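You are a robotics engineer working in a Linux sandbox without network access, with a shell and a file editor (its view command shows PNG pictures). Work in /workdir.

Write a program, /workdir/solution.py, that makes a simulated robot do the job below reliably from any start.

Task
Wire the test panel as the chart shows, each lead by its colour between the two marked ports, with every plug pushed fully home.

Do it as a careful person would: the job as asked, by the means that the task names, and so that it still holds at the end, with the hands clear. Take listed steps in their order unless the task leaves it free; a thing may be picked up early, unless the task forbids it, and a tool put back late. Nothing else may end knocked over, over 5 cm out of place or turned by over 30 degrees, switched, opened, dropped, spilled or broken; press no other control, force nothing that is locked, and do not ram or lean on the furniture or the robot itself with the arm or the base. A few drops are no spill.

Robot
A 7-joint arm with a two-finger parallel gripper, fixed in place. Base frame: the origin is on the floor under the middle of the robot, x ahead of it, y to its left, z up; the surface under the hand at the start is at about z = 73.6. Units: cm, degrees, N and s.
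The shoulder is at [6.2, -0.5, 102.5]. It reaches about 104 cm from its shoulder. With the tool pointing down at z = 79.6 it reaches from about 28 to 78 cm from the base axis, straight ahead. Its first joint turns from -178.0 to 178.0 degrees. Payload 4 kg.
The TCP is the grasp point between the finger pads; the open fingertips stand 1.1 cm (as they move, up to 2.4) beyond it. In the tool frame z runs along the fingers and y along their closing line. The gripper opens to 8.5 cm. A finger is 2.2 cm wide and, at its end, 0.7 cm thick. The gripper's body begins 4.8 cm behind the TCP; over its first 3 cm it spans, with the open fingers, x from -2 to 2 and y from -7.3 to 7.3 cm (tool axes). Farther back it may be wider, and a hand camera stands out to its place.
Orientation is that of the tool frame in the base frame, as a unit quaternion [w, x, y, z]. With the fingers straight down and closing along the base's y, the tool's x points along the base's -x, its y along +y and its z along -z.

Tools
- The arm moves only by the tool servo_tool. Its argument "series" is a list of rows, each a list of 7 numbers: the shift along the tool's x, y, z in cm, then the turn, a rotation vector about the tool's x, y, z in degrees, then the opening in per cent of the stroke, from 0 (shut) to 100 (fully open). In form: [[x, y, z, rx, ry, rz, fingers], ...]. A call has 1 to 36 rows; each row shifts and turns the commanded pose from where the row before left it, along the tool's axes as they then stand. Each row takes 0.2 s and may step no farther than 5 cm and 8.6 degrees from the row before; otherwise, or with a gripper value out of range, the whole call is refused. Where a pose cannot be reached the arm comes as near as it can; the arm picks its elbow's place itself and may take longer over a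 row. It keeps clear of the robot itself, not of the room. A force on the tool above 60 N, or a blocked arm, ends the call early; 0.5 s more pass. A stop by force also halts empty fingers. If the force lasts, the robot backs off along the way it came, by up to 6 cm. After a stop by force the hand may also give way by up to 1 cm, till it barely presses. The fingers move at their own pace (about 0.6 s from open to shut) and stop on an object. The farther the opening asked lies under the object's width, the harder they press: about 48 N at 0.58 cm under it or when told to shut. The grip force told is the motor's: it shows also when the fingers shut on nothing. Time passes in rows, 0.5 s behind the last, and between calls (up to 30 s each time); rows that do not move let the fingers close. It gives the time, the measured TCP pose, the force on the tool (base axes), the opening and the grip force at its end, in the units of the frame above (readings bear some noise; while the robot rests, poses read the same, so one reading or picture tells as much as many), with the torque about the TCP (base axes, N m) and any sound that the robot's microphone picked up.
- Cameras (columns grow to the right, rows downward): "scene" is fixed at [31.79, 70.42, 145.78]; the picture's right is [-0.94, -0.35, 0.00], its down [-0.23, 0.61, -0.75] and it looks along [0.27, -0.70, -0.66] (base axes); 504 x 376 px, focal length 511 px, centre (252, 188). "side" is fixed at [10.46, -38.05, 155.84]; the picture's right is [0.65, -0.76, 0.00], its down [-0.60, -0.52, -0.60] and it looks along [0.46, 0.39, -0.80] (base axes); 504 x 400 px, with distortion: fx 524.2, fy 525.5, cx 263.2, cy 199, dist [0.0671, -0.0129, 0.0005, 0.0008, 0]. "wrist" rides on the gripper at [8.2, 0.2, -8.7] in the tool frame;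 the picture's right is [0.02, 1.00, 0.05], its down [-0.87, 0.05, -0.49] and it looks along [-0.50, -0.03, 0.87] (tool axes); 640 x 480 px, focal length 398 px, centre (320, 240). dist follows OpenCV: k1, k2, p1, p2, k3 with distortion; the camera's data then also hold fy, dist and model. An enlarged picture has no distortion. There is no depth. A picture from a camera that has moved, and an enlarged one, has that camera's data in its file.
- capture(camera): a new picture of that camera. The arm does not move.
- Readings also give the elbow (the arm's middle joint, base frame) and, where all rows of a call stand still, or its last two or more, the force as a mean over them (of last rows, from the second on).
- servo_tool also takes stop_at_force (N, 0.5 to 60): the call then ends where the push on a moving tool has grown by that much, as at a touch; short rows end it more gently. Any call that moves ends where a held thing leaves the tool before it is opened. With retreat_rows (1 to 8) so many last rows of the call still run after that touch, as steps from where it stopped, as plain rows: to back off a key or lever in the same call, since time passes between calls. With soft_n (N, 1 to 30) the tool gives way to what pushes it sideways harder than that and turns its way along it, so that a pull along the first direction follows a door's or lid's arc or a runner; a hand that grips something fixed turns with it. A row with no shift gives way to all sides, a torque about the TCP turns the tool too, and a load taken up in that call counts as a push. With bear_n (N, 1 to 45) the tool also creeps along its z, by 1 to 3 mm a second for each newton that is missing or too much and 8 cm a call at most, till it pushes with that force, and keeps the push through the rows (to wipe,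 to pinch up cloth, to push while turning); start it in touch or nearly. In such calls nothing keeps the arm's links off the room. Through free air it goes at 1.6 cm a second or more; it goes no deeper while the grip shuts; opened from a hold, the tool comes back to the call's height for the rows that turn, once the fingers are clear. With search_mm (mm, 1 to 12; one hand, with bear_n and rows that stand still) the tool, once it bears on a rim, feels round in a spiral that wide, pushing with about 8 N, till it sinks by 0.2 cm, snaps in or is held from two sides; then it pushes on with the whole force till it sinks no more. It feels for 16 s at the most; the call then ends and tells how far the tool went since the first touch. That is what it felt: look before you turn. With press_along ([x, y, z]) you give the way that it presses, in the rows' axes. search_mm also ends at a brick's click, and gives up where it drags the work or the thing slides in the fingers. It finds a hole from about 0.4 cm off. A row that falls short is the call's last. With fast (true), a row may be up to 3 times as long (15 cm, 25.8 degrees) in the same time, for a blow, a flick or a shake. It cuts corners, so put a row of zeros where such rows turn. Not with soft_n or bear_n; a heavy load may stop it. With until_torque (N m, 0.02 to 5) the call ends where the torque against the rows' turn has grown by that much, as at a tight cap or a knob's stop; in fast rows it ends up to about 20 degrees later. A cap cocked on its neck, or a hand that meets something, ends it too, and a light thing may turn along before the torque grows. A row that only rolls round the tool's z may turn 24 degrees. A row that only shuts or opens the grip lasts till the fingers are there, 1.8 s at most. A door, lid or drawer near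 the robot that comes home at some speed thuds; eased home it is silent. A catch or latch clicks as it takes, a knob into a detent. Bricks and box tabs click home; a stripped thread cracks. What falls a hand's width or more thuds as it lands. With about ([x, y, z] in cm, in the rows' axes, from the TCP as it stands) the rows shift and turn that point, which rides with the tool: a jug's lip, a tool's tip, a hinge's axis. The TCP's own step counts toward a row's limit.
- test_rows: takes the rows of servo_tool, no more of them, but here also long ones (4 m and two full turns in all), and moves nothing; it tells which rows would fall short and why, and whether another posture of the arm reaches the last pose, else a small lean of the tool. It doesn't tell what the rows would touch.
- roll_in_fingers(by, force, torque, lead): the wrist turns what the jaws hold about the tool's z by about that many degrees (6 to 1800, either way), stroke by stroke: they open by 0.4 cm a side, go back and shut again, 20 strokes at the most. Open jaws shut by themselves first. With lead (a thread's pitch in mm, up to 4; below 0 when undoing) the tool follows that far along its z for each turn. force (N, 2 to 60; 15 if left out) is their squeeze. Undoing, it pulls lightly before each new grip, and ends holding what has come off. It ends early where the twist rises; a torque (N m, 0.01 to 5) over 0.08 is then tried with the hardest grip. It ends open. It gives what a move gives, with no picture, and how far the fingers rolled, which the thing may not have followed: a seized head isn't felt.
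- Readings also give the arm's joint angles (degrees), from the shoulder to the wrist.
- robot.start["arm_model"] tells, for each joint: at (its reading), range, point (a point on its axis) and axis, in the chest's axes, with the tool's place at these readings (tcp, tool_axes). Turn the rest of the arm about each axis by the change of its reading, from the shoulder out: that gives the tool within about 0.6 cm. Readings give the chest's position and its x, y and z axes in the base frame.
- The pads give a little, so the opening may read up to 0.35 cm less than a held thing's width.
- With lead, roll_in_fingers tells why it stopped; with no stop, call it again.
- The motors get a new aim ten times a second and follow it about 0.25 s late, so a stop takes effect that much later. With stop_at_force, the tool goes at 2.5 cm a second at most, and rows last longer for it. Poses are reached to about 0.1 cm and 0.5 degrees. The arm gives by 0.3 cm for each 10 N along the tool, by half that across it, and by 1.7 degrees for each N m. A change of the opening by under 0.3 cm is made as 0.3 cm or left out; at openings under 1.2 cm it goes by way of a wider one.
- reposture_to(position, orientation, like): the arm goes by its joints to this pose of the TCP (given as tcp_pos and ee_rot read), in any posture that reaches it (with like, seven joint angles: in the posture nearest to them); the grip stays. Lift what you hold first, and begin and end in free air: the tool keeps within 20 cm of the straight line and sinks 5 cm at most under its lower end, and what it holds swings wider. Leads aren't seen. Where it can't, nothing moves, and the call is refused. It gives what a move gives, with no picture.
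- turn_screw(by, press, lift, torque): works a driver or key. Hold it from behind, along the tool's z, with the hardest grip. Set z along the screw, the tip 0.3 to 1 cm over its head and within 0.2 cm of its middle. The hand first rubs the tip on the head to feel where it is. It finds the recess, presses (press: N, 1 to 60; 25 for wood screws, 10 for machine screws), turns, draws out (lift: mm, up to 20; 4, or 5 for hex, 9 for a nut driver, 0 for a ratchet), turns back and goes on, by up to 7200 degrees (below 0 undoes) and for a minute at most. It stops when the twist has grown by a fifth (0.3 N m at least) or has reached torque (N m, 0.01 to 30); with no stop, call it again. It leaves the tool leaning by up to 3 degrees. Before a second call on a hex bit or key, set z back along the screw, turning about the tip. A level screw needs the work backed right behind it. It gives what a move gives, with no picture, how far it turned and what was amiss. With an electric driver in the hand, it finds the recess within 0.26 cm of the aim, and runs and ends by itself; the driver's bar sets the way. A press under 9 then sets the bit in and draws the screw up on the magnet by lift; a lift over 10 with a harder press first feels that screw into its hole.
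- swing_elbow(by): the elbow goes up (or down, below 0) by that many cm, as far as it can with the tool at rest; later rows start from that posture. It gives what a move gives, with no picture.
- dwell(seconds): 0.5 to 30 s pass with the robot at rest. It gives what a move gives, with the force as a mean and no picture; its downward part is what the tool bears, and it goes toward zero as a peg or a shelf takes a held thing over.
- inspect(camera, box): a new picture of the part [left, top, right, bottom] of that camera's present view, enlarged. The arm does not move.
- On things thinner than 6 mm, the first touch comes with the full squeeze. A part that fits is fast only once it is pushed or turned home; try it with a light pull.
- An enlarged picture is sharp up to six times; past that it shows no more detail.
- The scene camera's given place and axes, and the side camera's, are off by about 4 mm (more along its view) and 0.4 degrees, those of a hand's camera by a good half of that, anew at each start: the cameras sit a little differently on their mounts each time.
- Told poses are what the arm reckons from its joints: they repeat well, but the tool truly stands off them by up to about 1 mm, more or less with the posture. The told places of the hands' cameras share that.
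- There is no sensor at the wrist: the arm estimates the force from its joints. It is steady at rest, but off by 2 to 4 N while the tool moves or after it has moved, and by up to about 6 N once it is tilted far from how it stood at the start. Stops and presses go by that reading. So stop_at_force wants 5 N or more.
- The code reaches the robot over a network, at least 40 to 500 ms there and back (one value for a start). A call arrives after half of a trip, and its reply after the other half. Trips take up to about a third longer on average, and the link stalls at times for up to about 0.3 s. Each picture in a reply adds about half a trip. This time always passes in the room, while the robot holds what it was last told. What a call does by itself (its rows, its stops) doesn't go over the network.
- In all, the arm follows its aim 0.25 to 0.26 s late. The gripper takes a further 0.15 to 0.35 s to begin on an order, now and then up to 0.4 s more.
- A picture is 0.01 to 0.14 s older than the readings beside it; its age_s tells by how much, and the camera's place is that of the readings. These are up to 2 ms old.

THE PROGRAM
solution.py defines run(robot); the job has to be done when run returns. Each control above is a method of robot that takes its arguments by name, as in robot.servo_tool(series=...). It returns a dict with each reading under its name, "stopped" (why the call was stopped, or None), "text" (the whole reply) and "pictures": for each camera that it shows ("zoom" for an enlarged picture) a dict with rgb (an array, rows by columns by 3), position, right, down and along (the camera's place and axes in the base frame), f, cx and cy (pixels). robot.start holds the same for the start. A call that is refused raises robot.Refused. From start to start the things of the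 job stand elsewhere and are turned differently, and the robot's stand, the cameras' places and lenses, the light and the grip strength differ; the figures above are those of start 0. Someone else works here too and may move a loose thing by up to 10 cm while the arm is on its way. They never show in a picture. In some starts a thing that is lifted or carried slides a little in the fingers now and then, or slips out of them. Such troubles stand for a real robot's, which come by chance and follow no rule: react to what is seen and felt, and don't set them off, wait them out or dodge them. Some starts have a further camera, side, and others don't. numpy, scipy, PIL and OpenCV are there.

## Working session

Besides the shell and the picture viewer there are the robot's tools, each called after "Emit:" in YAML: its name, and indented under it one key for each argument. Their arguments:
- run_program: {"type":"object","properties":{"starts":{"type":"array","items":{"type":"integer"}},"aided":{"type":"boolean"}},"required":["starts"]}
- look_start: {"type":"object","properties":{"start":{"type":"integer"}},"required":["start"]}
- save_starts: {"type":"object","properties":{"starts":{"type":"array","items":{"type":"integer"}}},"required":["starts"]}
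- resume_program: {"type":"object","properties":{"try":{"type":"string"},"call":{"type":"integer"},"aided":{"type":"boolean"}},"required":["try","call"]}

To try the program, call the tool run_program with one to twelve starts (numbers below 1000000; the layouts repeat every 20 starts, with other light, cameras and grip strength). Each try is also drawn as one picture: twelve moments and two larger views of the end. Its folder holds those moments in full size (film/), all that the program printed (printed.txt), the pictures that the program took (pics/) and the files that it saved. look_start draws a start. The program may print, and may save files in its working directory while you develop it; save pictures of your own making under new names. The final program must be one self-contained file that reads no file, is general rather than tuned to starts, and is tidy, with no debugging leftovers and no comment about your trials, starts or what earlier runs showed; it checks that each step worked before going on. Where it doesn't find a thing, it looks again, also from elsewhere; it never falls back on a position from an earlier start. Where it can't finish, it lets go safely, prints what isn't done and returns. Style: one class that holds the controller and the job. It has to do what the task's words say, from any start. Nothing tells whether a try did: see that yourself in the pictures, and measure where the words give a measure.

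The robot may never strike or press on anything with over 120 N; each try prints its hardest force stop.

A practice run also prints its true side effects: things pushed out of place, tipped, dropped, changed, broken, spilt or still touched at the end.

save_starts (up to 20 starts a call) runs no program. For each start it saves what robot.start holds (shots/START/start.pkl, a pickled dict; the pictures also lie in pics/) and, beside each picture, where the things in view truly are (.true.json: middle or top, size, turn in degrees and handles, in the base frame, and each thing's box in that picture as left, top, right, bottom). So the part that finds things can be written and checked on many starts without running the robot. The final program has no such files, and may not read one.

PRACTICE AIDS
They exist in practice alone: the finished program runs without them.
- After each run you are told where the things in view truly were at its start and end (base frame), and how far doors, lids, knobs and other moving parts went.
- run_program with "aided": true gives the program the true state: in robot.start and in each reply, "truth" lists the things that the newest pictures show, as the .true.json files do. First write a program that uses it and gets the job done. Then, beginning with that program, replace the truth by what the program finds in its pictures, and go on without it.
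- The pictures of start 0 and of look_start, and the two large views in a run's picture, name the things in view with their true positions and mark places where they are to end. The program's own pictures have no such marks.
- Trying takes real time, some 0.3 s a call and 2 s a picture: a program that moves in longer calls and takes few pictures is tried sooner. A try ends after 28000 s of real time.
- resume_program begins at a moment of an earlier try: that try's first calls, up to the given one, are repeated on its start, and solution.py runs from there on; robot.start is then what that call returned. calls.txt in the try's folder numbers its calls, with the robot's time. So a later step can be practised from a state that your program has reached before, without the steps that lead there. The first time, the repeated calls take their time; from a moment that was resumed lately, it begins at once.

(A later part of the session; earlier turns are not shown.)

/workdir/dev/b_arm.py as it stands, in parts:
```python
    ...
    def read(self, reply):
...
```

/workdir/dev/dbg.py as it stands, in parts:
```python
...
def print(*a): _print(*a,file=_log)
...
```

View /workdir/runs/040_start400/film.png

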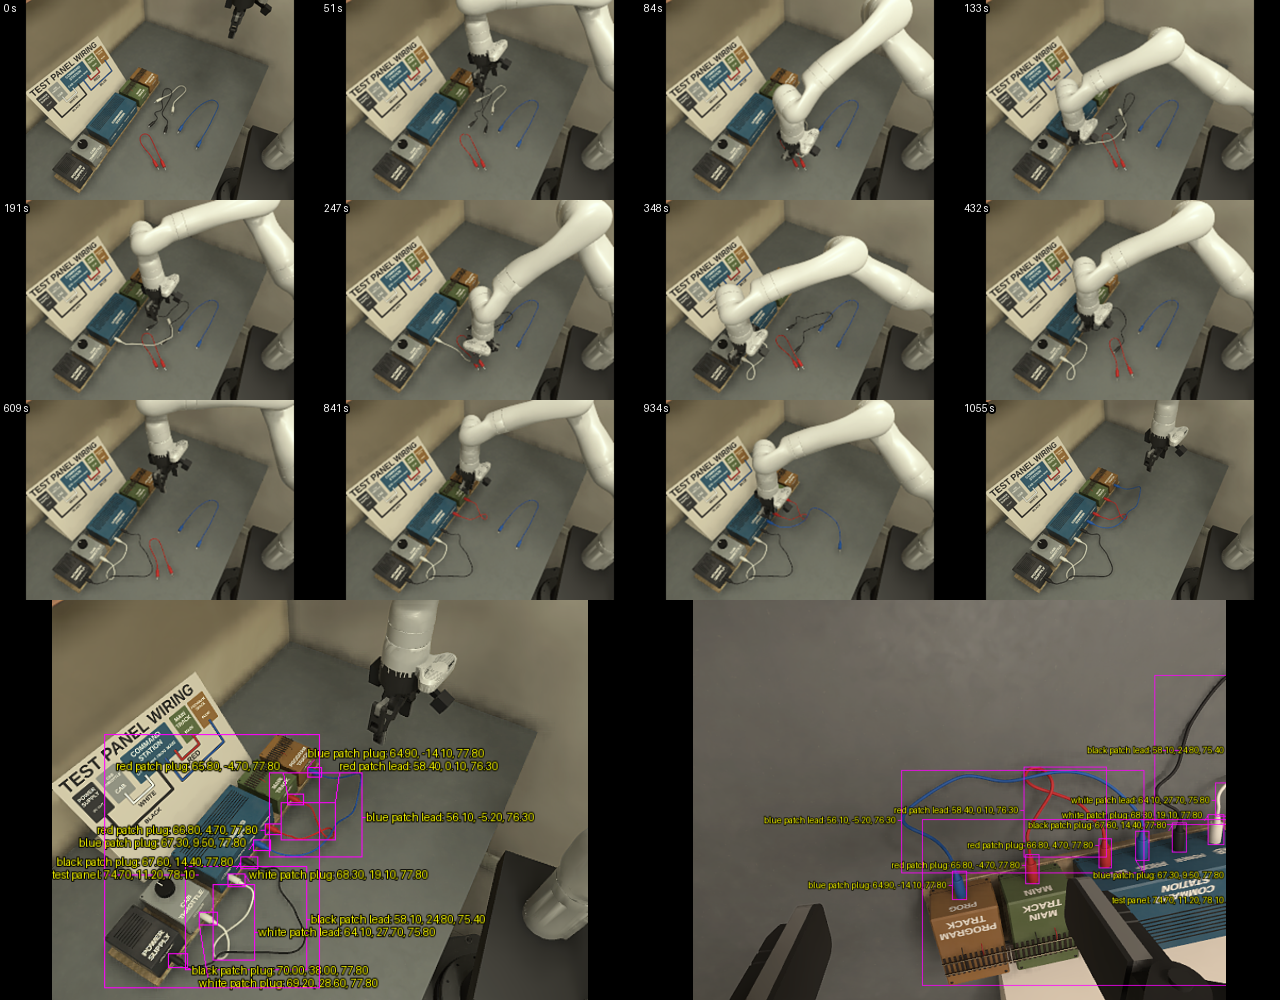

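```bash
cd /workdir && cat > /tmp/chk.py <<'E'
import numpy as np
# order: black, black, white, white, red, red, blue, blue ; panel middle, turn
D={400:([70.0,38.0,67.6,14.4,68.3,19.1,69.2,28.6,66.8,4.7,65.8,-4.7,64.9,-14.1,67.3,9.5],(74.7,11.2)),
401:([57.8,40.7,53.6,62.1,57.2,45.1,55.5,53.7,61.5,23.5,59.8,32.1,58.9,36.4,63.2,15.0],(65.0,39.9)),
402:([69.4,19.8,74.1,43.2,70.6,24.5,72.5,33.9,67.8,10.2,65.9,0.8,64.1,-8.5,68.7,15.0],(76.3,16.0)),
403:([61.8,37.9,57.5,59.7,61.2,42.4,59.5,51.1,63.7,29.1,65.5,20.3,67.1,11.6,62.9,33.5],(69.1,37.0)),
404:([65.2,48.9,67.9,26.7,67.5,31.2,66.5,40.1,69.2,17.7,70.3,8.8,71.4,0.0,68.7,22.2],(75.1,25.3)),
405:([65.2,11.5,69.1,35.1,66.2,16.2,67.8,25.7,62.2,-7.7,63.8,1.8,60.7,-17.0,64.6,6.6],(72.2,7.8)),
406:([65.8,6.7,70.8,29.1,69.0,20.2,67.0,11.2,64.0,-2.5,62.0,-11.5,65.0,2.0,60.0,-20.4],(72.4,2.8)),
407:([64.0,46.1,67.3,22.3,66.9,27.2,65.6,36.7,68.9,12.7,70.3,3.1,71.6,-6.3,68.3,17.5],None),
408:([73.6,4.7,78.0,27.8,76.5,18.6,74.7,9.3,70.3,-14.0,72.0,-4.7,68.6,-23.2,72.9,0.0],None),
409:([69.3,21.8,71.5,45.0,70.0,26.5,70.9,35.8,67.9,3.1,68.7,12.4,69.1,17.1,67.0,-6.1],(76.4,18.8)),
410:([72.7,33.0,70.5,8.8,72.1,23.4,71.2,13.7,68.9,-10.8,69.8,-1.1,70.3,3.8,68.0,-20.4],(77.9,5.6)),
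411:([68.4,-36.4,48.9,-47.5,60.8,-41.0,53.0,-45.5,41.1,-52.3,33.2,-56.7,45.0,-50.0,25.5,-61.1],(50.4,-54.8))}
C=np.array('K K W W R R B B'.split()); Y=np.array([25.0,16.0,6.9,2.3,-2.3,-6.9,-16.0,-25.0])
for s,(p,m) in D.items():
    p=np.reshape(p,(8,2)); q=p[2:]; u=np.linalg.svd(q-q.mean(0))[2][1]; u*=np.sign(u@p.mean(0)); l=np.array([-u[1],u[0]])
    o=np.argsort(-p@l); y=(p@l)[o]; sc=np.polyfit(Y,y,1)[0]
    x=((p-(np.array(m) if m else q.mean(0)))@u)[o]/sc
    print(s,''.join(C[o]),'scale %.3f'%sc,'depth',x.round(2))
E
python3 /tmp/chk.py
```

```text
400 KWWKBRRB scale 1.047 depth [-7.06 -6.91 -6.85 -7.06 -6.87 -6.88 -6.92 -6.87]
401 KWWKBRRB scale 0.962 depth [-7.12 -6.89 -6.9  -7.18 -6.93 -6.89 -6.9  -6.89]
402 KWWKBRRB scale 1.054 depth [-7.06 -6.84 -6.87 -7.12 -6.89 -6.84 -6.88 -6.84]
403 KWWKBRRB scale 0.981 depth [-7.23 -6.89 -6.87 -7.13 -6.88 -6.93 -6.83 -6.9 ]
404 KWWKBRRB scale 0.986 depth [-7.05 -6.83 -6.92 -7.08 -6.83 -6.88 -6.87 -6.85]
405 KWWKBRRB scale 1.056 depth [-7.14 -6.89 -6.91 -7.11 -6.91 -6.91 -6.93 -6.88]
406 KWWKBRRB scale 1.014 depth [-7.15 -6.98 -6.99 -7.19 -6.96 -6.96 -6.97 -7.  ]
407 KWWKBRRB scale 1.059 depth [-0.26  0.01 -0.01 -0.28  0.03 -0.04  0.01  0.  ]
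408 KWWKBRRB scale 1.037 depth [-0.18  0.04  0.   -0.22 -0.04 -0.05  0.    0.04]
409 KWWKBRRB scale 1.026 depth [-7.1  -6.86 -6.9  -7.16 -6.93 -6.9  -6.84 -6.89]
410 KWWKBRRB scale 1.073 depth [-7.21 -6.93 -6.92 -7.15 -6.9  -6.93 -6.93 -6.93]
411 KWWKBRRB scale 0.991 depth [-7.16 -6.92 -6.86 -7.15 -6.9  -6.83 -6.91 -6.9 ]
```

```bash
cd /workdir && python3 - <<'E'
import cv2,numpy as np
o=[]
for s in range(400,412):
    im=cv2.imread(f'runs/040_start{s}/film.png')
    a=np.hstack([im[0:200,10:310],im[400:600,970:1270]]).copy()
    cv2.putText(a,str(s),(270,20),0,0.7,(0,255,255),2); o.append(a)
cv2.imwrite('v/ends.png',np.vstack([np.hstack(o[k:k+3]) for k in range(0,12,3)]))
E
cat dev/truth.py; ./py - <<'E' 2>/dev/null || true
E
python3 - <<'E'
import json,glob
for s in range(12):
    for f in sorted(glob.glob(f'/workdir/shots/{s}/**/*.true.json',recursive=True)):
        t=open(f).read()
        if 'test panel' in t:
            d=json.loads(t); L=d if isinstance(d,list) else next(v for v in d.values() if isinstance(v,list))
            print(s,[ {k:v for k,v in x.items() if k in('centre','middle','yaw','turn')} for x in L if x.get('name')=='test panel']); break
    else: print(s,None)
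E
```

```text
import json,glob,numpy as np
def things(i):
    out={}
    for f in glob.glob(f'/workdir/shots/{i}/pics/*.true.json'):
        for x in json.load(open(f))['things']: out[(x['name'],tuple(x['centre']))]=x
    return list(out.values())
if __name__=='__main__':
  np.set_printoptions(precision=1,suppress=True,linewidth=200)
  for i in range(20):
    T=things(i); p=[x for x in T if x['name']=='test panel']; c=[x for x in T if x['name']=='wiring chart']
    if not p: print(i,'no panel',[x['name'] for x in T if 'patch' not in x['name']]); continue
    p=p[0]; s=p['size'][0]/60; h=np.radians(p['yaw']+90); n=np.array([np.cos(h),np.sin(h)]); l=np.array([-n[1],n[0]])
    o=np.array(p['centre'][:2])-5*s*n; sh=np.array([6,0])-o
    r=[np.hypot(np.hypot(sh@n+2,sh@l-y*s),p['foot_top_z'][0]+4.2+1.8+31-102.5) for y in (25,16,6.9,-25)]
    print(i,'s %.3f'%s,'shoulder',np.array([sh@n,sh@l]),'r',np.array(r),'chart',[(np.array([(np.array(x['centre'][:2])-o)@n,(np.array(x['centre'][:2])-o)@l]),x['yaw']-p['yaw'],x['size'][0]/s) for x in c][0:1])
    print('      ',' '.join('%s(%.0f,%.0f)'%(x['name'][:3],(np.array(x['centre'][:2])-o)@n,(np.array(x['centre'][:2])-o)@l) for x in T if 'plug' in x['name']))
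0 [{'centre': [74.6, 11.2, 78.1], 'yaw': -96.0}]
1 [{'centre': [64.9, 39.9, 79.0], 'yaw': -79.0}]
2 None
3 None
4 None
5 [{'centre': [72.1, 7.8, 77.6], 'yaw': -99.0}]
6 [{'centre': [72.3, 2.8, 78.6], 'yaw': -102.0}]
7 [{'centre': [75.1, 20.9, 78.0], 'yaw': -82.0}]
8 None
9 None
10 None
11 [{'centre': [50.4, -54.8, 77.9], 'yaw': -150.0}]
```

View /workdir/v/ends.png

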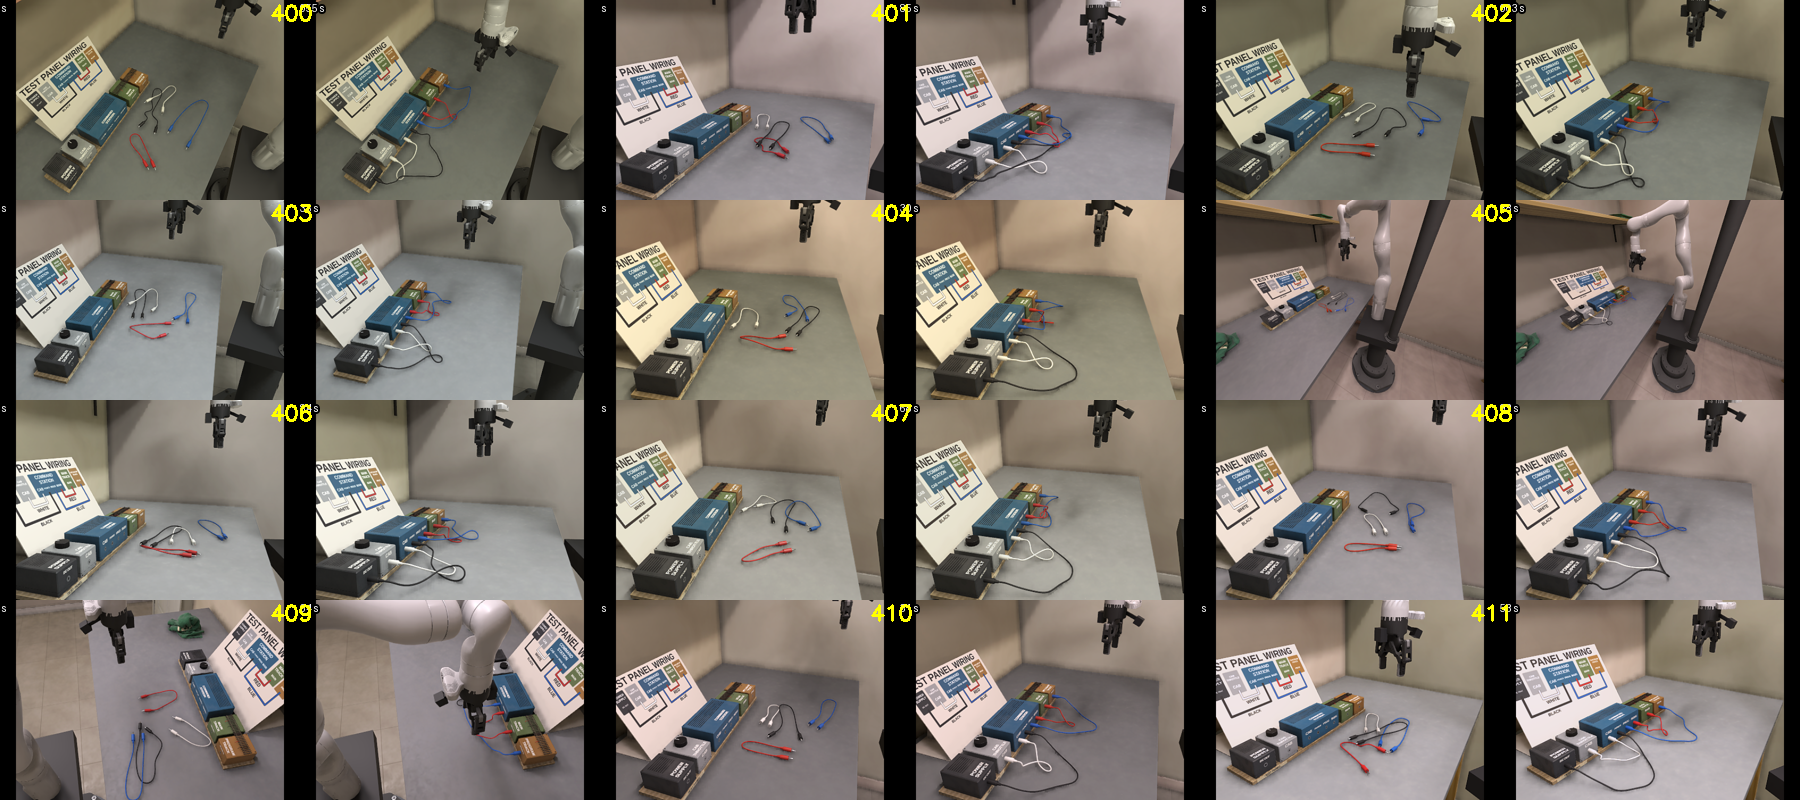

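Emit:
run_program:
  starts: [412,413,414,415,416,417,418,419,432,435,437,439]

```text
start 412: the program ran to its end; ended at 815 s after 309 calls; force stops 0; side effects: none; picture: runs/041_start412/film.png
truly, at the start (base frame, cm): black patch lead middle [49.1, 8.1, 74.7]; black patch plug middle [44.7, 21.3, 75.0], turned -171.0 degrees; black patch plug middle [48.7, 21.9, 75.0], turned -171.0 degrees; white patch lead middle [53.4, 7.9, 75.1]; white patch plug middle [52.1, 18.2, 75.0], turned -179.0 degrees; white patch plug middle [55.6, 16.6, 75.0], turned -178.0 degrees; red patch lead middle [47.9, 31.5, 75.3]; red patch plug middle [39.7, 24.4, 75.0], turned -32.0 degrees; red patch plug middle [43.6, 29.6, 75.0], turned -3.0 degrees; blue patch lead middle [38.0, -6.1, 74.7]; blue patch plug middle [34.2, 9.3, 75.0], turned 163.0 degrees; blue patch plug middle [36.0, 4.4, 75.0], turned -147.0 degrees; test panel middle [67.2, 31.9, 79.0], turned -84.0 degrees
truly, at the end (base frame, cm): black patch lead middle [46.2, 44.3, 75.8]; black patch plug middle [56.8, 58.0, 78.6], turned 93.0 degrees; black patch plug middle [59.4, 33.6, 78.6], turned 92.0 degrees; white patch lead middle [50.3, 42.3, 77.1]; white patch plug middle [59.1, 38.6, 78.7], turned 95.0 degrees; white patch plug middle [58.1, 48.4, 78.7], turned 96.0 degrees; red patch lead middle [58.4, 16.9, 78.6]; red patch plug middle [60.6, 23.8, 78.7], turned 95.0 degrees; red patch plug middle [61.6, 14.0, 78.7], turned 96.0 degrees; blue patch lead middle [50.2, 12.7, 76.0]; blue patch plug middle [60.1, 28.7, 78.7], turned 94.0 degrees; blue patch plug middle [62.6, 4.4, 78.7], turned 96.0 degrees; test panel middle [67.3, 31.9, 79.0], turned -84.0 degrees

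start 413: the program ran to its end; ended at 810 s after 320 calls; force stops 0; side effects: none; picture: runs/041_start413/film.png
truly, at the start (base frame, cm): black patch lead middle [42.7, -2.2, 74.4]; black patch plug middle [37.0, 10.3, 74.7], turned -165.0 degrees; black patch plug middle [40.9, 11.3, 74.7], turned -165.0 degrees; white patch lead middle [62.3, -4.4, 74.5]; white patch plug middle [57.2, 0.5, 74.7], turned -166.0 degrees; white patch plug middle [64.7, 7.8, 74.8], turned 167.0 degrees; red patch lead middle [51.5, 25.7, 75.2]; red patch plug middle [45.5, 20.5, 74.7], turned -177.0 degrees; red patch plug middle [43.1, 23.4, 74.7], turned -66.0 degrees; blue patch lead middle [51.7, -7.8, 74.5]; blue patch plug middle [36.3, -2.2, 74.7], turned -119.0 degrees; blue patch plug middle [48.1, 4.2, 74.7], turned -96.0 degrees; test panel middle [69.7, 30.0, 78.1], turned -79.0 degrees
truly, at the end (base frame, cm): black patch lead middle [49.1, 37.7, 75.2]; black patch plug middle [58.6, 51.6, 77.8], turned 100.0 degrees; black patch plug middle [62.7, 30.9, 77.8], turned 97.0 degrees; white patch lead middle [54.7, 35.8, 76.7]; white patch plug middle [62.1, 35.1, 77.8], turned 101.0 degrees; white patch plug middle [60.5, 43.4, 77.8], turned 101.0 degrees; red patch lead middle [58.7, 17.3, 76.4]; red patch plug middle [64.6, 22.4, 77.8], turned 1.0 degrees; red patch plug middle [66.3, 14.1, 77.8], turned 101.0 degrees; blue patch lead middle [59.2, 13.5, 75.4]; blue patch plug middle [68.0, 5.8, 77.8], turned 101.0 degrees; blue patch plug middle [63.8, 26.7, 77.8], turned 100.0 degrees; test panel middle [69.7, 30.0, 78.1], turned -79.0 degrees

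start 414: the program ran to its end; ended at 1039 s after 396 calls; force stops 0; side effects: none; picture: runs/041_start414/film.png
truly, at the start (base frame, cm): black patch lead middle [48.5, 4.1, 75.2]; black patch plug middle [46.4, 15.1, 75.6], turned -40.0 degrees; black patch plug middle [42.0, 15.9, 75.5], turned -161.0 degrees; white patch lead middle [56.2, 7.5, 75.6]; white patch plug middle [58.7, 16.9, 75.5], turned 154.0 degrees; white patch plug middle [62.3, 15.1, 75.5], turned 154.0 degrees; red patch lead middle [51.5, 23.4, 75.2]; red patch plug middle [42.2, 26.4, 75.5], turned -124.0 degrees; red patch plug middle [44.4, 29.8, 75.5], turned -125.0 degrees; blue patch lead middle [40.5, -2.9, 75.3]; blue patch plug middle [36.4, 5.4, 75.5], turned -59.0 degrees; blue patch plug middle [35.0, 11.0, 75.6], turned -48.0 degrees
truly, at the end (base frame, cm): black patch lead middle [56.3, 44.6, 77.7]; black patch plug middle [65.6, 30.0, 79.1], turned -83.0 degrees; black patch plug middle [63.9, 54.4, 79.1], turned 94.0 degrees; white patch lead middle [57.2, 40.2, 77.8]; white patch plug middle [64.9, 44.7, 79.1], turned -86.0 degrees; white patch plug middle [65.5, 35.0, 79.1], turned 93.0 degrees; red patch lead middle [60.0, 13.4, 77.7]; red patch plug middle [66.5, 20.2, 79.1], turned 94.0 degrees; red patch plug middle [67.2, 10.4, 79.2], turned 94.0 degrees; blue patch lead middle [62.2, 7.6, 76.3]; blue patch plug middle [67.9, 0.8, 79.2], turned -87.0 degrees; blue patch plug middle [66.2, 25.1, 79.1], turned 93.0 degrees

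start 415: the program ran to its end; ended at 929 s after 364 calls; force stops 0; side effects: none; picture: runs/041_start415/film.png
truly, at the start (base frame, cm): black patch lead middle [57.8, -11.2, 74.0]; black patch plug middle [58.7, -2.3, 74.3], turned 169.0 degrees; black patch plug middle [66.3, 2.7, 74.2], turned 140.0 degrees; white patch lead middle [61.1, -24.8, 74.6]; white patch plug middle [58.3, -15.6, 74.3], turned -101.0 degrees; white patch plug middle [62.5, -15.3, 74.2], turned -176.0 degrees; red patch lead middle [58.4, 8.3, 74.0]; red patch plug middle [48.9, 6.1, 74.2], turned -100.0 degrees; red patch plug middle [50.0, 15.0, 74.3], turned -125.0 degrees; blue patch lead middle [50.0, -14.8, 74.0]; blue patch plug middle [50.3, 0.1, 74.2], turned 153.0 degrees; blue patch plug middle [49.8, -4.8, 74.2], turned -35.0 degrees; test panel middle [77.3, 7.5, 78.0], turned -93.0 degrees
truly, at the end (base frame, cm): black patch lead middle [60.8, 17.9, 75.5]; black patch plug middle [70.2, 10.2, 77.7], turned 82.0 degrees; black patch plug middle [71.3, 33.5, 77.7], turned 80.0 degrees; white patch lead middle [62.8, 18.5, 76.3]; white patch plug middle [70.6, 14.9, 77.7], turned 86.0 degrees; white patch plug middle [71.0, 24.2, 77.7], turned 87.0 degrees; red patch lead middle [61.8, -3.7, 76.0]; red patch plug middle [69.5, -8.5, 77.7], turned 87.0 degrees; red patch plug middle [70.0, 0.8, 77.7], turned 87.0 degrees; blue patch lead middle [62.4, -8.0, 75.3]; blue patch plug middle [70.2, 5.5, 77.7], turned 84.0 degrees; blue patch plug middle [69.1, -17.7, 77.7], turned 85.0 degrees

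start 416: the program ran to its end; ended at 723 s after 285 calls; force stops 0; side effects: none; picture: runs/041_start416/film.png
truly, at the start (base frame, cm): black patch lead middle [52.4, -8.2, 74.1]; black patch plug middle [46.8, 3.7, 74.1], turned -172.0 degrees; black patch plug middle [50.2, 4.8, 74.1], turned 162.0 degrees; white patch lead middle [55.2, -8.3, 74.3]; white patch plug middle [60.2, 1.6, 74.1], turned 141.0 degrees; white patch plug middle [63.0, -4.8, 74.1], turned 150.0 degrees; red patch lead middle [60.2, 9.3, 74.1]; red patch plug middle [50.0, 9.5, 74.1], turned -100.0 degrees; red patch plug middle [52.4, 14.9, 74.1], turned -109.0 degrees; blue patch lead middle [37.4, -12.6, 73.7]; blue patch plug middle [40.7, 3.6, 74.1], turned 164.0 degrees; blue patch plug middle [42.1, -2.9, 74.1], turned 150.0 degrees; test panel middle [78.1, 6.9, 78.0], turned -102.0 degrees
truly, at the end (base frame, cm): black patch lead middle [64.0, 24.6, 74.9]; black patch plug middle [71.3, 10.9, 77.6], turned 76.0 degrees; black patch plug middle [76.5, 34.5, 77.6], turned 78.0 degrees; white patch lead middle [65.2, 22.1, 76.3]; white patch plug middle [72.6, 15.6, 77.6], turned 77.0 degrees; white patch plug middle [74.6, 25.1, 77.6], turned 78.0 degrees; red patch lead middle [61.5, -3.6, 76.7]; red patch plug middle [69.4, 1.2, 77.6], turned 77.0 degrees; red patch plug middle [67.3, -8.3, 77.7], turned 78.0 degrees; blue patch lead middle [58.3, -8.8, 76.1]; blue patch plug middle [65.3, -17.6, 77.7], turned 80.0 degrees; blue patch plug middle [70.5, 6.0, 77.6], turned 75.0 degrees; test panel middle [78.2, 6.9, 78.0], turned -102.0 degrees

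start 417: the program ran to its end; ended at 829 s after 343 calls; force stops 0; side effects: none; picture: runs/041_start417/film.png
truly, at the start (base frame, cm): black patch lead middle [56.3, -0.9, 73.6]; black patch plug middle [53.7, 12.6, 73.9], turned -179.0 degrees; black patch plug middle [57.7, 12.7, 73.9], turned -179.0 degrees; white patch lead middle [49.4, -12.0, 73.9]; white patch plug middle [52.7, -2.7, 73.9], turned 148.0 degrees; white patch plug middle [55.5, -5.3, 73.9], turned 147.0 degrees; red patch lead middle [55.1, 16.8, 73.8]; red patch plug middle [46.8, 18.7, 73.9], turned -114.0 degrees; red patch plug middle [45.6, 17.3, 73.9], turned -97.0 degrees; blue patch lead middle [43.6, -4.5, 73.6]; blue patch plug middle [40.6, 6.5, 73.9], turned -126.0 degrees; blue patch plug middle [40.9, 9.6, 73.9], turned -164.0 degrees
truly, at the end (base frame, cm): black patch lead middle [59.9, 35.1, 74.6]; black patch plug middle [69.1, 23.8, 77.1], turned 82.0 degrees; black patch plug middle [71.7, 45.4, 77.1], turned 83.0 degrees; white patch lead middle [62.0, 32.8, 75.9]; white patch plug middle [69.8, 28.2, 77.1], turned 82.0 degrees; white patch plug middle [70.9, 36.9, 77.1], turned 83.0 degrees; red patch lead middle [60.1, 10.9, 75.1]; red patch plug middle [67.2, 6.4, 77.1], turned 83.0 degrees; red patch plug middle [68.2, 15.0, 77.1], turned 83.0 degrees; blue patch lead middle [59.8, 5.4, 75.2]; blue patch plug middle [66.1, -2.2, 77.1], turned 79.0 degrees; blue patch plug middle [68.8, 19.4, 77.1], turned 82.0 degrees; test panel middle [75.6, 20.8, 77.4], turned -97.0 degrees

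start 418: the program ran to its end; ended at 748 s after 327 calls; force stops 0; side effects: none; picture: runs/041_start418/film.png
truly, at the start (base frame, cm): black patch lead middle [49.4, -4.3, 75.2]; black patch plug middle [55.2, 7.0, 75.6], turned 146.0 degrees; black patch plug middle [57.3, 6.9, 75.6], turned 161.0 degrees; white patch lead middle [50.5, 17.3, 75.3]; white patch plug middle [46.0, 23.5, 75.6], turned -17.0 degrees; white patch plug middle [54.1, 27.9, 75.6], turned 148.0 degrees; red patch lead middle [44.4, 31.9, 76.0]; red patch plug middle [37.0, 31.3, 75.6], turned -177.0 degrees; red patch plug middle [35.3, 36.4, 75.6], turned -104.0 degrees; blue patch lead middle [42.0, 9.8, 75.4]; blue patch plug middle [32.5, 22.3, 75.7], turned -155.0 degrees; blue patch plug middle [34.7, 17.5, 75.6], turned -123.0 degrees; test panel middle [65.7, 34.5, 79.0], turned -75.0 degrees
truly, at the end (base frame, cm): black patch lead middle [46.0, 41.5, 76.2]; black patch plug middle [58.8, 34.9, 78.7], turned 104.0 degrees; black patch plug middle [53.2, 55.3, 78.7], turned 105.0 degrees; white patch lead middle [49.3, 40.9, 77.0]; white patch plug middle [57.8, 39.1, 78.7], turned -38.0 degrees; white patch plug middle [55.6, 47.3, 78.7], turned -73.0 degrees; red patch lead middle [55.7, 19.3, 76.9]; red patch plug middle [63.5, 18.4, 78.7], turned 105.0 degrees; red patch plug middle [61.2, 26.6, 78.7], turned 105.0 degrees; blue patch lead middle [57.1, 16.2, 76.7]; blue patch plug middle [60.1, 30.8, 78.7], turned 105.0 degrees; blue patch plug middle [65.7, 10.3, 78.7], turned 105.0 degrees; test panel middle [65.8, 34.5, 79.0], turned -75.0 degrees

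start 419: the program ran to its end; ended at 885 s after 376 calls; force stops 0; side effects: none; picture: runs/041_start419/film.png
truly, at the start (base frame, cm): black patch lead middle [53.3, -7.3, 73.6]; black patch plug middle [51.6, 6.3, 73.9], turned 177.0 degrees; black patch plug middle [55.6, 6.2, 73.9], turned 177.0 degrees; white patch lead middle [53.8, -19.5, 74.0]; white patch plug middle [49.7, -10.9, 73.9], turned -166.0 degrees; white patch plug middle [53.9, -10.1, 73.9], turned -170.0 degrees; red patch lead middle [54.1, 14.2, 73.6]; red patch plug middle [45.6, 13.8, 73.9], turned -107.0 degrees; red patch plug middle [44.5, 16.7, 74.0], turned -104.0 degrees; blue patch lead middle [38.3, -13.0, 73.6]; blue patch plug middle [34.8, -4.3, 73.9], turned -107.0 degrees; blue patch plug middle [33.0, -0.2, 73.9], turned -107.0 degrees; test panel middle [72.1, 11.0, 77.4], turned -97.0 degrees
truly, at the end (base frame, cm): black patch lead middle [58.8, 29.2, 75.6]; black patch plug middle [65.8, 13.9, 77.0], turned -99.0 degrees; black patch plug middle [68.4, 35.3, 77.1], turned -96.0 degrees; white patch lead middle [59.8, 24.7, 75.4]; white patch plug middle [66.5, 18.2, 77.1], turned 82.0 degrees; white patch plug middle [67.6, 26.8, 77.1], turned 83.0 degrees; red patch lead middle [57.0, 0.8, 75.1]; red patch plug middle [63.9, -3.3, 77.1], turned 83.0 degrees; red patch plug middle [64.9, 5.2, 77.1], turned 83.0 degrees; blue patch lead middle [56.5, -1.9, 75.0]; blue patch plug middle [62.8, -11.8, 77.1], turned 88.0 degrees; blue patch plug middle [65.5, 9.6, 77.1], turned 82.0 degrees; test panel middle [72.2, 10.9, 77.4], turned -97.0 degrees

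start 432: the program ran to its end; ended at 826 s after 328 calls; force stops 0; side effects: none; picture: runs/041_start432/film.png
truly, at the start (base frame, cm): black patch lead middle [49.1, 8.1, 74.7]; black patch plug middle [44.7, 21.3, 75.0], turned -171.0 degrees; black patch plug middle [48.7, 21.9, 75.0], turned -171.0 degrees; white patch lead middle [53.3, 7.5, 74.9]; white patch plug middle [52.6, 17.4, 75.0], turned 177.0 degrees; white patch plug middle [56.0, 16.7, 75.0], turned 177.0 degrees; red patch lead middle [48.0, 31.4, 75.3]; red patch plug middle [39.6, 24.3, 75.0], turned -31.0 degrees; red patch plug middle [43.6, 29.6, 75.0], turned -4.0 degrees; blue patch lead middle [38.1, -6.0, 74.7]; blue patch plug middle [34.3, 9.2, 75.0], turned 165.0 degrees; blue patch plug middle [36.2, 5.0, 75.1], turned -149.0 degrees
truly, at the end (base frame, cm): black patch lead middle [48.0, 44.7, 75.9]; black patch plug middle [59.4, 33.6, 78.6], turned 94.0 degrees; black patch plug middle [56.9, 58.0, 78.7], turned 96.0 degrees; white patch lead middle [50.4, 43.1, 76.8]; white patch plug middle [58.1, 48.3, 78.7], turned -84.0 degrees; white patch plug middle [59.1, 38.6, 78.7], turned 95.0 degrees; red patch lead middle [55.2, 18.2, 76.9]; red patch plug middle [60.6, 23.8, 78.7], turned 80.0 degrees; red patch plug middle [61.6, 14.0, 78.7], turned 96.0 degrees; blue patch lead middle [57.9, 11.2, 75.9]; blue patch plug middle [62.6, 4.3, 78.7], turned 95.0 degrees; blue patch plug middle [60.1, 28.7, 78.7], turned 95.0 degrees; test panel middle [67.3, 31.9, 79.0], turned -84.0 degrees

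start 435: the program ran to its end; ended at 969 s after 375 calls; force stops 0; side effects: none; picture: runs/041_start435/film.png
truly, at the start (base frame, cm): black patch lead middle [57.7, -11.2, 74.0]; black patch plug middle [58.5, -2.8, 74.3], turned 175.0 degrees; black patch plug middle [66.3, 2.6, 74.2], turned 137.0 degrees; white patch lead middle [61.1, -24.8, 74.6]; white patch plug middle [58.3, -15.6, 74.3], turned -66.0 degrees; white patch plug middle [62.5, -15.3, 74.2], turned -176.0 degrees; red patch lead middle [58.3, 8.2, 74.1]; red patch plug middle [49.1, 6.2, 74.2], turned -105.0 degrees; red patch plug middle [49.9, 15.2, 74.3], turned -127.0 degrees; blue patch lead middle [49.8, -14.9, 74.0]; blue patch plug middle [50.4, 0.1, 74.2], turned 151.0 degrees; blue patch plug middle [49.9, -5.7, 74.2], turned -43.0 degrees
truly, at the end (base frame, cm): black patch lead middle [63.8, 15.5, 76.8]; black patch plug middle [70.2, 10.2, 77.7], turned 83.0 degrees; black patch plug middle [71.3, 33.4, 77.7], turned 82.0 degrees; white patch lead middle [64.3, 22.1, 76.0]; white patch plug middle [71.1, 24.2, 77.7], turned -93.0 degrees; white patch plug middle [70.6, 14.9, 77.7], turned 84.0 degrees; red patch lead middle [61.9, -4.8, 76.4]; red patch plug middle [70.0, 0.8, 77.7], turned 87.0 degrees; red patch plug middle [69.5, -8.5, 77.7], turned 89.0 degrees; blue patch lead middle [63.8, -2.5, 76.5]; blue patch plug middle [69.1, -17.7, 77.7], turned -93.0 degrees; blue patch plug middle [70.2, 5.5, 77.7], turned 88.0 degrees

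start 437: the program ran to its end; ended at 900 s after 353 calls; force stops 0; side effects: none; picture: runs/041_start437/film.png
truly, at the start (base frame, cm): black patch lead middle [56.3, -0.9, 73.6]; black patch plug middle [53.7, 12.6, 73.9], turned -179.0 degrees; black patch plug middle [57.7, 12.7, 73.9], turned -179.0 degrees; white patch lead middle [49.4, -12.0, 73.8]; white patch plug middle [52.7, -2.7, 73.9], turned 148.0 degrees; white patch plug middle [55.5, -5.3, 73.9], turned 146.0 degrees; red patch lead middle [55.1, 16.8, 73.8]; red patch plug middle [46.8, 18.7, 74.0], turned -114.0 degrees; red patch plug middle [45.6, 17.1, 73.9], turned -95.0 degrees; blue patch lead middle [43.6, -4.5, 73.6]; blue patch plug middle [40.6, 6.6, 73.9], turned -127.0 degrees; blue patch plug middle [40.9, 9.6, 73.9], turned -164.0 degrees; test panel middle [75.6, 20.8, 77.4], turned -97.0 degrees
truly, at the end (base frame, cm): black patch lead middle [60.2, 35.4, 74.6]; black patch plug middle [69.1, 23.8, 77.1], turned 81.0 degrees; black patch plug middle [71.8, 45.4, 77.1], turned 83.0 degrees; white patch lead middle [66.2, 36.0, 75.5]; white patch plug middle [70.9, 36.8, 77.1], turned 85.0 degrees; white patch plug middle [69.9, 28.2, 77.1], turned 82.0 degrees; red patch lead middle [60.1, 11.1, 75.2]; red patch plug middle [67.2, 6.3, 77.1], turned 83.0 degrees; red patch plug middle [68.3, 15.0, 77.1], turned 83.0 degrees; blue patch lead middle [60.1, 5.2, 75.5]; blue patch plug middle [66.2, -2.2, 77.1], turned 178.0 degrees; blue patch plug middle [68.8, 19.4, 77.1], turned -96.0 degrees; test panel middle [75.7, 20.8, 77.4], turned -97.0 degrees

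start 439: the program ran to its end; ended at 1290 s after 498 calls; force stops 0; side effects: none; picture: runs/041_start439/film.png
truly, at the start (base frame, cm): black patch lead middle [53.3, -7.3, 73.6]; black patch plug middle [51.6, 6.3, 73.9], turned 177.0 degrees; black patch plug middle [55.6, 6.2, 73.9], turned 177.0 degrees; white patch lead middle [53.8, -19.5, 74.0]; white patch plug middle [49.7, -10.9, 73.9], turned -166.0 degrees; white patch plug middle [53.9, -10.1, 73.9], turned -170.0 degrees; red patch lead middle [54.1, 14.2, 73.6]; red patch plug middle [45.6, 13.7, 73.9], turned -107.0 degrees; red patch plug middle [44.5, 16.8, 74.0], turned -104.0 degrees; blue patch lead middle [38.2, -12.9, 73.6]; blue patch plug middle [34.8, -4.1, 73.9], turned -109.0 degrees; blue patch plug middle [33.0, -0.2, 73.9], turned -107.0 degrees
truly, at the end (base frame, cm): black patch lead middle [62.8, 27.1, 74.8]; black patch plug middle [65.7, 14.0, 77.1], turned -98.0 degrees; black patch plug middle [68.4, 35.3, 77.1], turned -96.0 degrees; white patch lead middle [64.6, 26.2, 75.0]; white patch plug middle [66.5, 18.2, 77.1], turned 83.0 degrees; white patch plug middle [67.5, 26.8, 77.1], turned 83.0 degrees; red patch lead middle [57.1, 2.1, 74.8]; red patch plug middle [64.9, 5.2, 77.1], turned 83.0 degrees; red patch plug middle [63.8, -3.4, 77.1], turned 83.0 degrees; blue patch lead middle [57.7, -4.0, 74.7]; blue patch plug middle [62.8, -11.8, 77.1], turned -96.0 degrees; blue patch plug middle [65.4, 9.6, 77.1], turned 79.0 degrees; test panel middle [72.2, 10.9, 77.4], turned -97.0 degrees
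```

```bash
cd /workdir && python3 - <<'E'
s=open('/tmp/chk.py').read()
new='''D={412:([56.8,58.0,59.4,33.6,59.1,38.6,58.1,48.4,60.6,23.8,61.6,14.0,60.1,28.7,62.6,4.4],(67.3,31.9)),
413:([58.6,51.6,62.7,30.9,62.1,35.1,60.5,43.4,64.6,22.4,66.3,14.1,68.0,5.8,63.8,26.7],(69.7,30.0)),
414:([65.6,30.0,63.9,54.4,64.9,44.7,65.5,35.0,66.5,20.2,67.2,10.4,67.9,0.8,66.2,25.1],None),
415:([70.2,10.2,71.3,33.5,70.6,14.9,71.0,24.2,69.5,-8.5,70.0,0.8,70.2,5.5,69.1,-17.7],(77.3,7.5)),
416:([71.3,10.9,76.5,34.5,72.6,15.6,74.6,25.1,69.4,1.2,67.3,-8.3,65.3,-17.6,70.5,6.0],(78.2,6.9)),
417:([69.1,23.8,71.7,45.4,69.8,28.2,70.9,36.9,67.2,6.4,68.2,15.0,66.1,-2.2,68.8,19.4],(75.6,20.8)),
418:([58.8,34.9,53.2,55.3,57.8,39.1,55.6,47.3,63.5,18.4,61.2,26.6,60.1,30.8,65.7,10.3],(65.8,34.5)),
419:([65.8,13.9,68.4,35.3,66.5,18.2,67.6,26.8,63.9,-3.3,64.9,5.2,62.8,-11.8,65.5,9.6],(72.2,10.9)),
432:([59.4,33.6,56.9,58.0,58.1,48.3,59.1,38.6,60.6,23.8,61.6,14.0,62.6,4.3,60.1,28.7],(67.3,31.9)),
435:([70.2,10.2,71.3,33.4,71.1,24.2,70.6,14.9,70.0,0.8,69.5,-8.5,69.1,-17.7,70.2,5.5],(77.3,7.5)),
437:([69.1,23.8,71.8,45.4,70.9,36.8,69.9,28.2,67.2,6.3,68.3,15.0,66.2,-2.2,68.8,19.4],(75.7,20.8)),
439:([65.7,14.0,68.4,35.3,66.5,18.2,67.5,26.8,64.9,5.2,63.8,-3.4,62.8,-11.8,65.4,9.6],(72.2,10.9))}
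'''
exec('import numpy as np\n'+new+s[s.index('C=np.array'):])
import cv2,numpy as np,glob
o=[]
for s in D:
    im=cv2.imread(f'runs/041_start{s}/film.png')
    a=np.hstack([im[0:200,10:310],im[400:600,970:1270]]).copy()
    cv2.putText(a,str(s),(270,20),0,0.7,(0,255,255),2); o.append(a)
cv2.imwrite('v/ends2.png',np.vstack([np.hstack(o[k:k+3]) for k in range(0,12,3)]))
o=[]
for s,port in ((413,5),(418,2),(437,7)):
    f=sorted(glob.glob(f'runs/041_start{s}/pics/*wrist.png')); print(s,len(f),f[-8+port])
    o.append(cv2.imread(f[-8+port]))
cv2.imwrite('v/odd.png',np.hstack(o))
E
wc -c runs/041_*/printed.txt | tail -1; cmp solution.py runs/041_start439/solution.py && echo same
```

```text
412 KWWKBRRB scale 1.079 depth [-7.22 -6.93 -6.93 -7.12 -6.94 -6.94 -6.94 -6.92]
413 KWWKBRRB scale 0.935 depth [-7.13 -6.85 -6.91 -7.16 -6.88 -6.94 -6.89 -6.85]
414 KWWKBRRB scale 1.075 depth [-0.28  0.04 -0.02 -0.25 -0.   -0.04 -0.01  0.03]
415 KWWKBRRB scale 1.024 depth [-7.01 -6.89 -6.86 -7.05 -6.84 -6.82 -6.89 -6.87]
416 KWWKBRRB scale 1.067 depth [-7.09 -6.94 -6.87 -7.12 -6.87 -6.92 -6.94 -6.9 ]
417 KWWKBRRB scale 0.959 depth [-7.14 -6.9  -6.94 -7.11 -6.86 -6.93 -6.87 -6.93]
418 KWWKBRRB scale 0.935 depth [-7.13 -6.91 -6.96 -7.11 -6.92 -6.97 -6.91 -6.93]
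419 KWWKBRRB scale 0.948 depth [-7.13 -6.87 -6.91 -7.09 -6.84 -6.9  -6.85 -6.9 ]
432 KWWKBRRB scale 1.079 depth [-7.13 -6.94 -6.93 -7.12 -6.94 -6.94 -6.94 -6.93]
435 KWWKBRRB scale 1.023 depth [-7.06 -6.83 -6.89 -7.06 -6.84 -6.82 -6.87 -6.84]
437 KWWKBRRB scale 0.959 depth [-7.12 -6.97 -6.93 -7.21 -6.97 -6.93 -6.98 -6.95]
439 KWWKBRRB scale 0.949 depth [-7.1  -6.95 -6.89 -7.19 -6.94 -6.9  -6.95 -6.92]
413 70 runs/041_start413/pics/362_wrist.png
418 61 runs/041_start418/pics/364_wrist.png
437 64 runs/041_start437/pics/401_wrist.png
0 total
same
```

View /workdir/v/ends2.png

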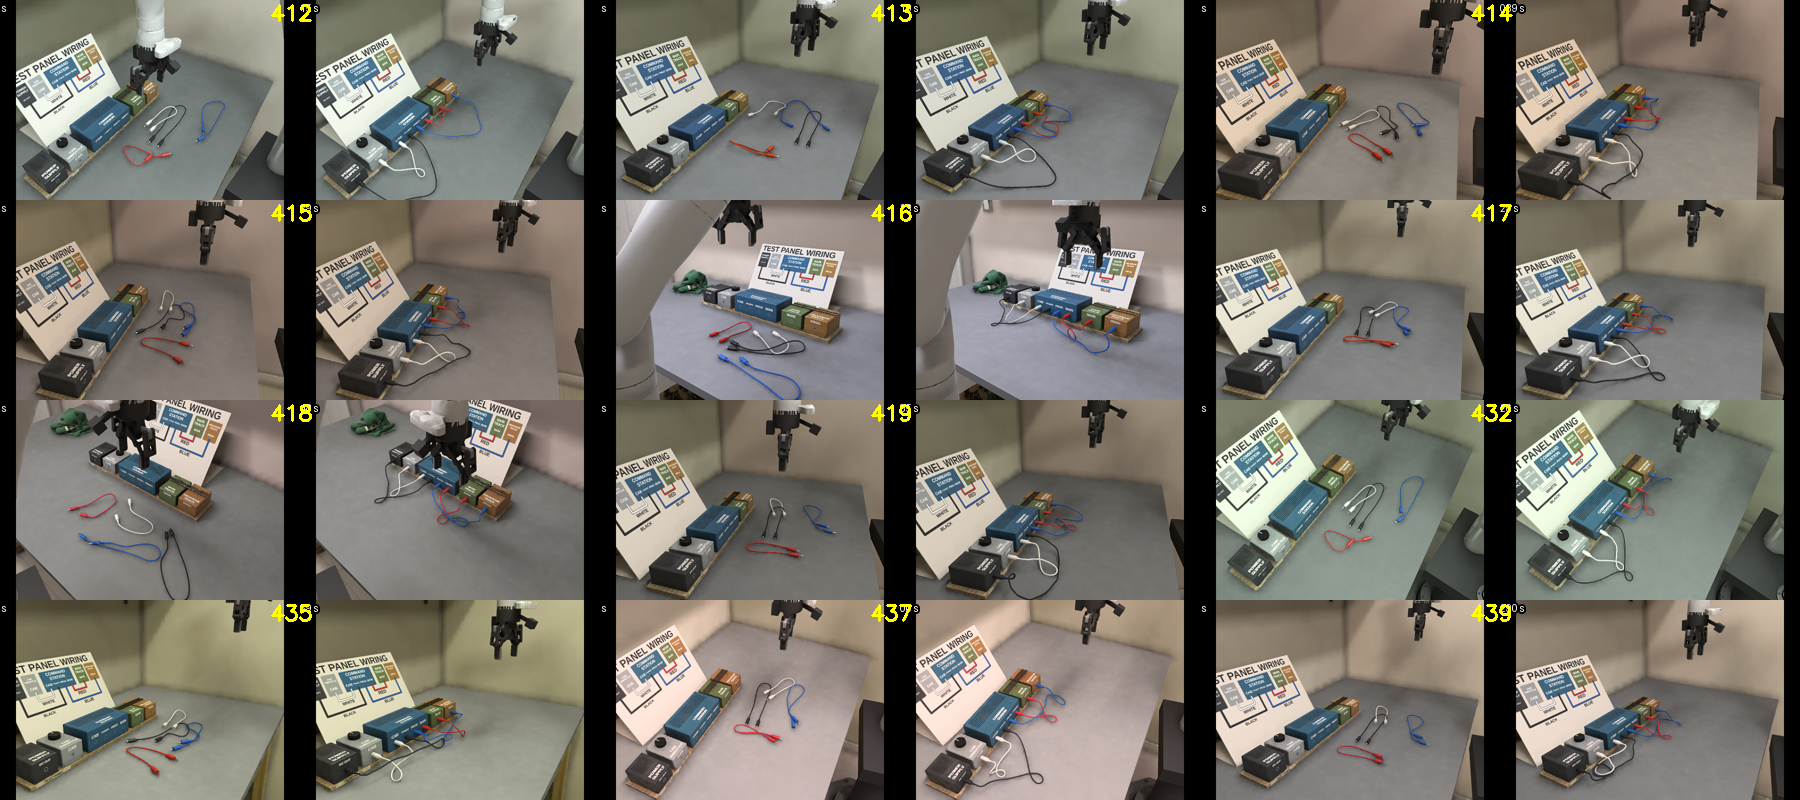

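View /workdir/v/odd.png

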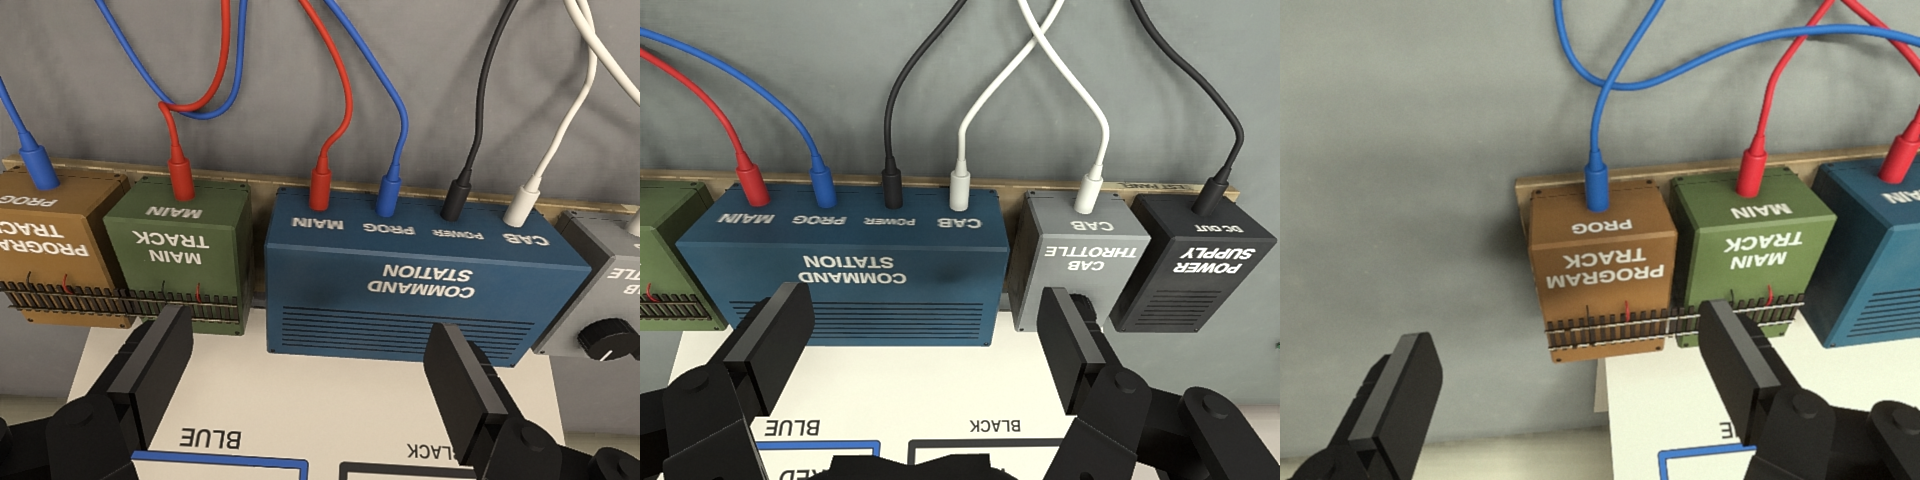

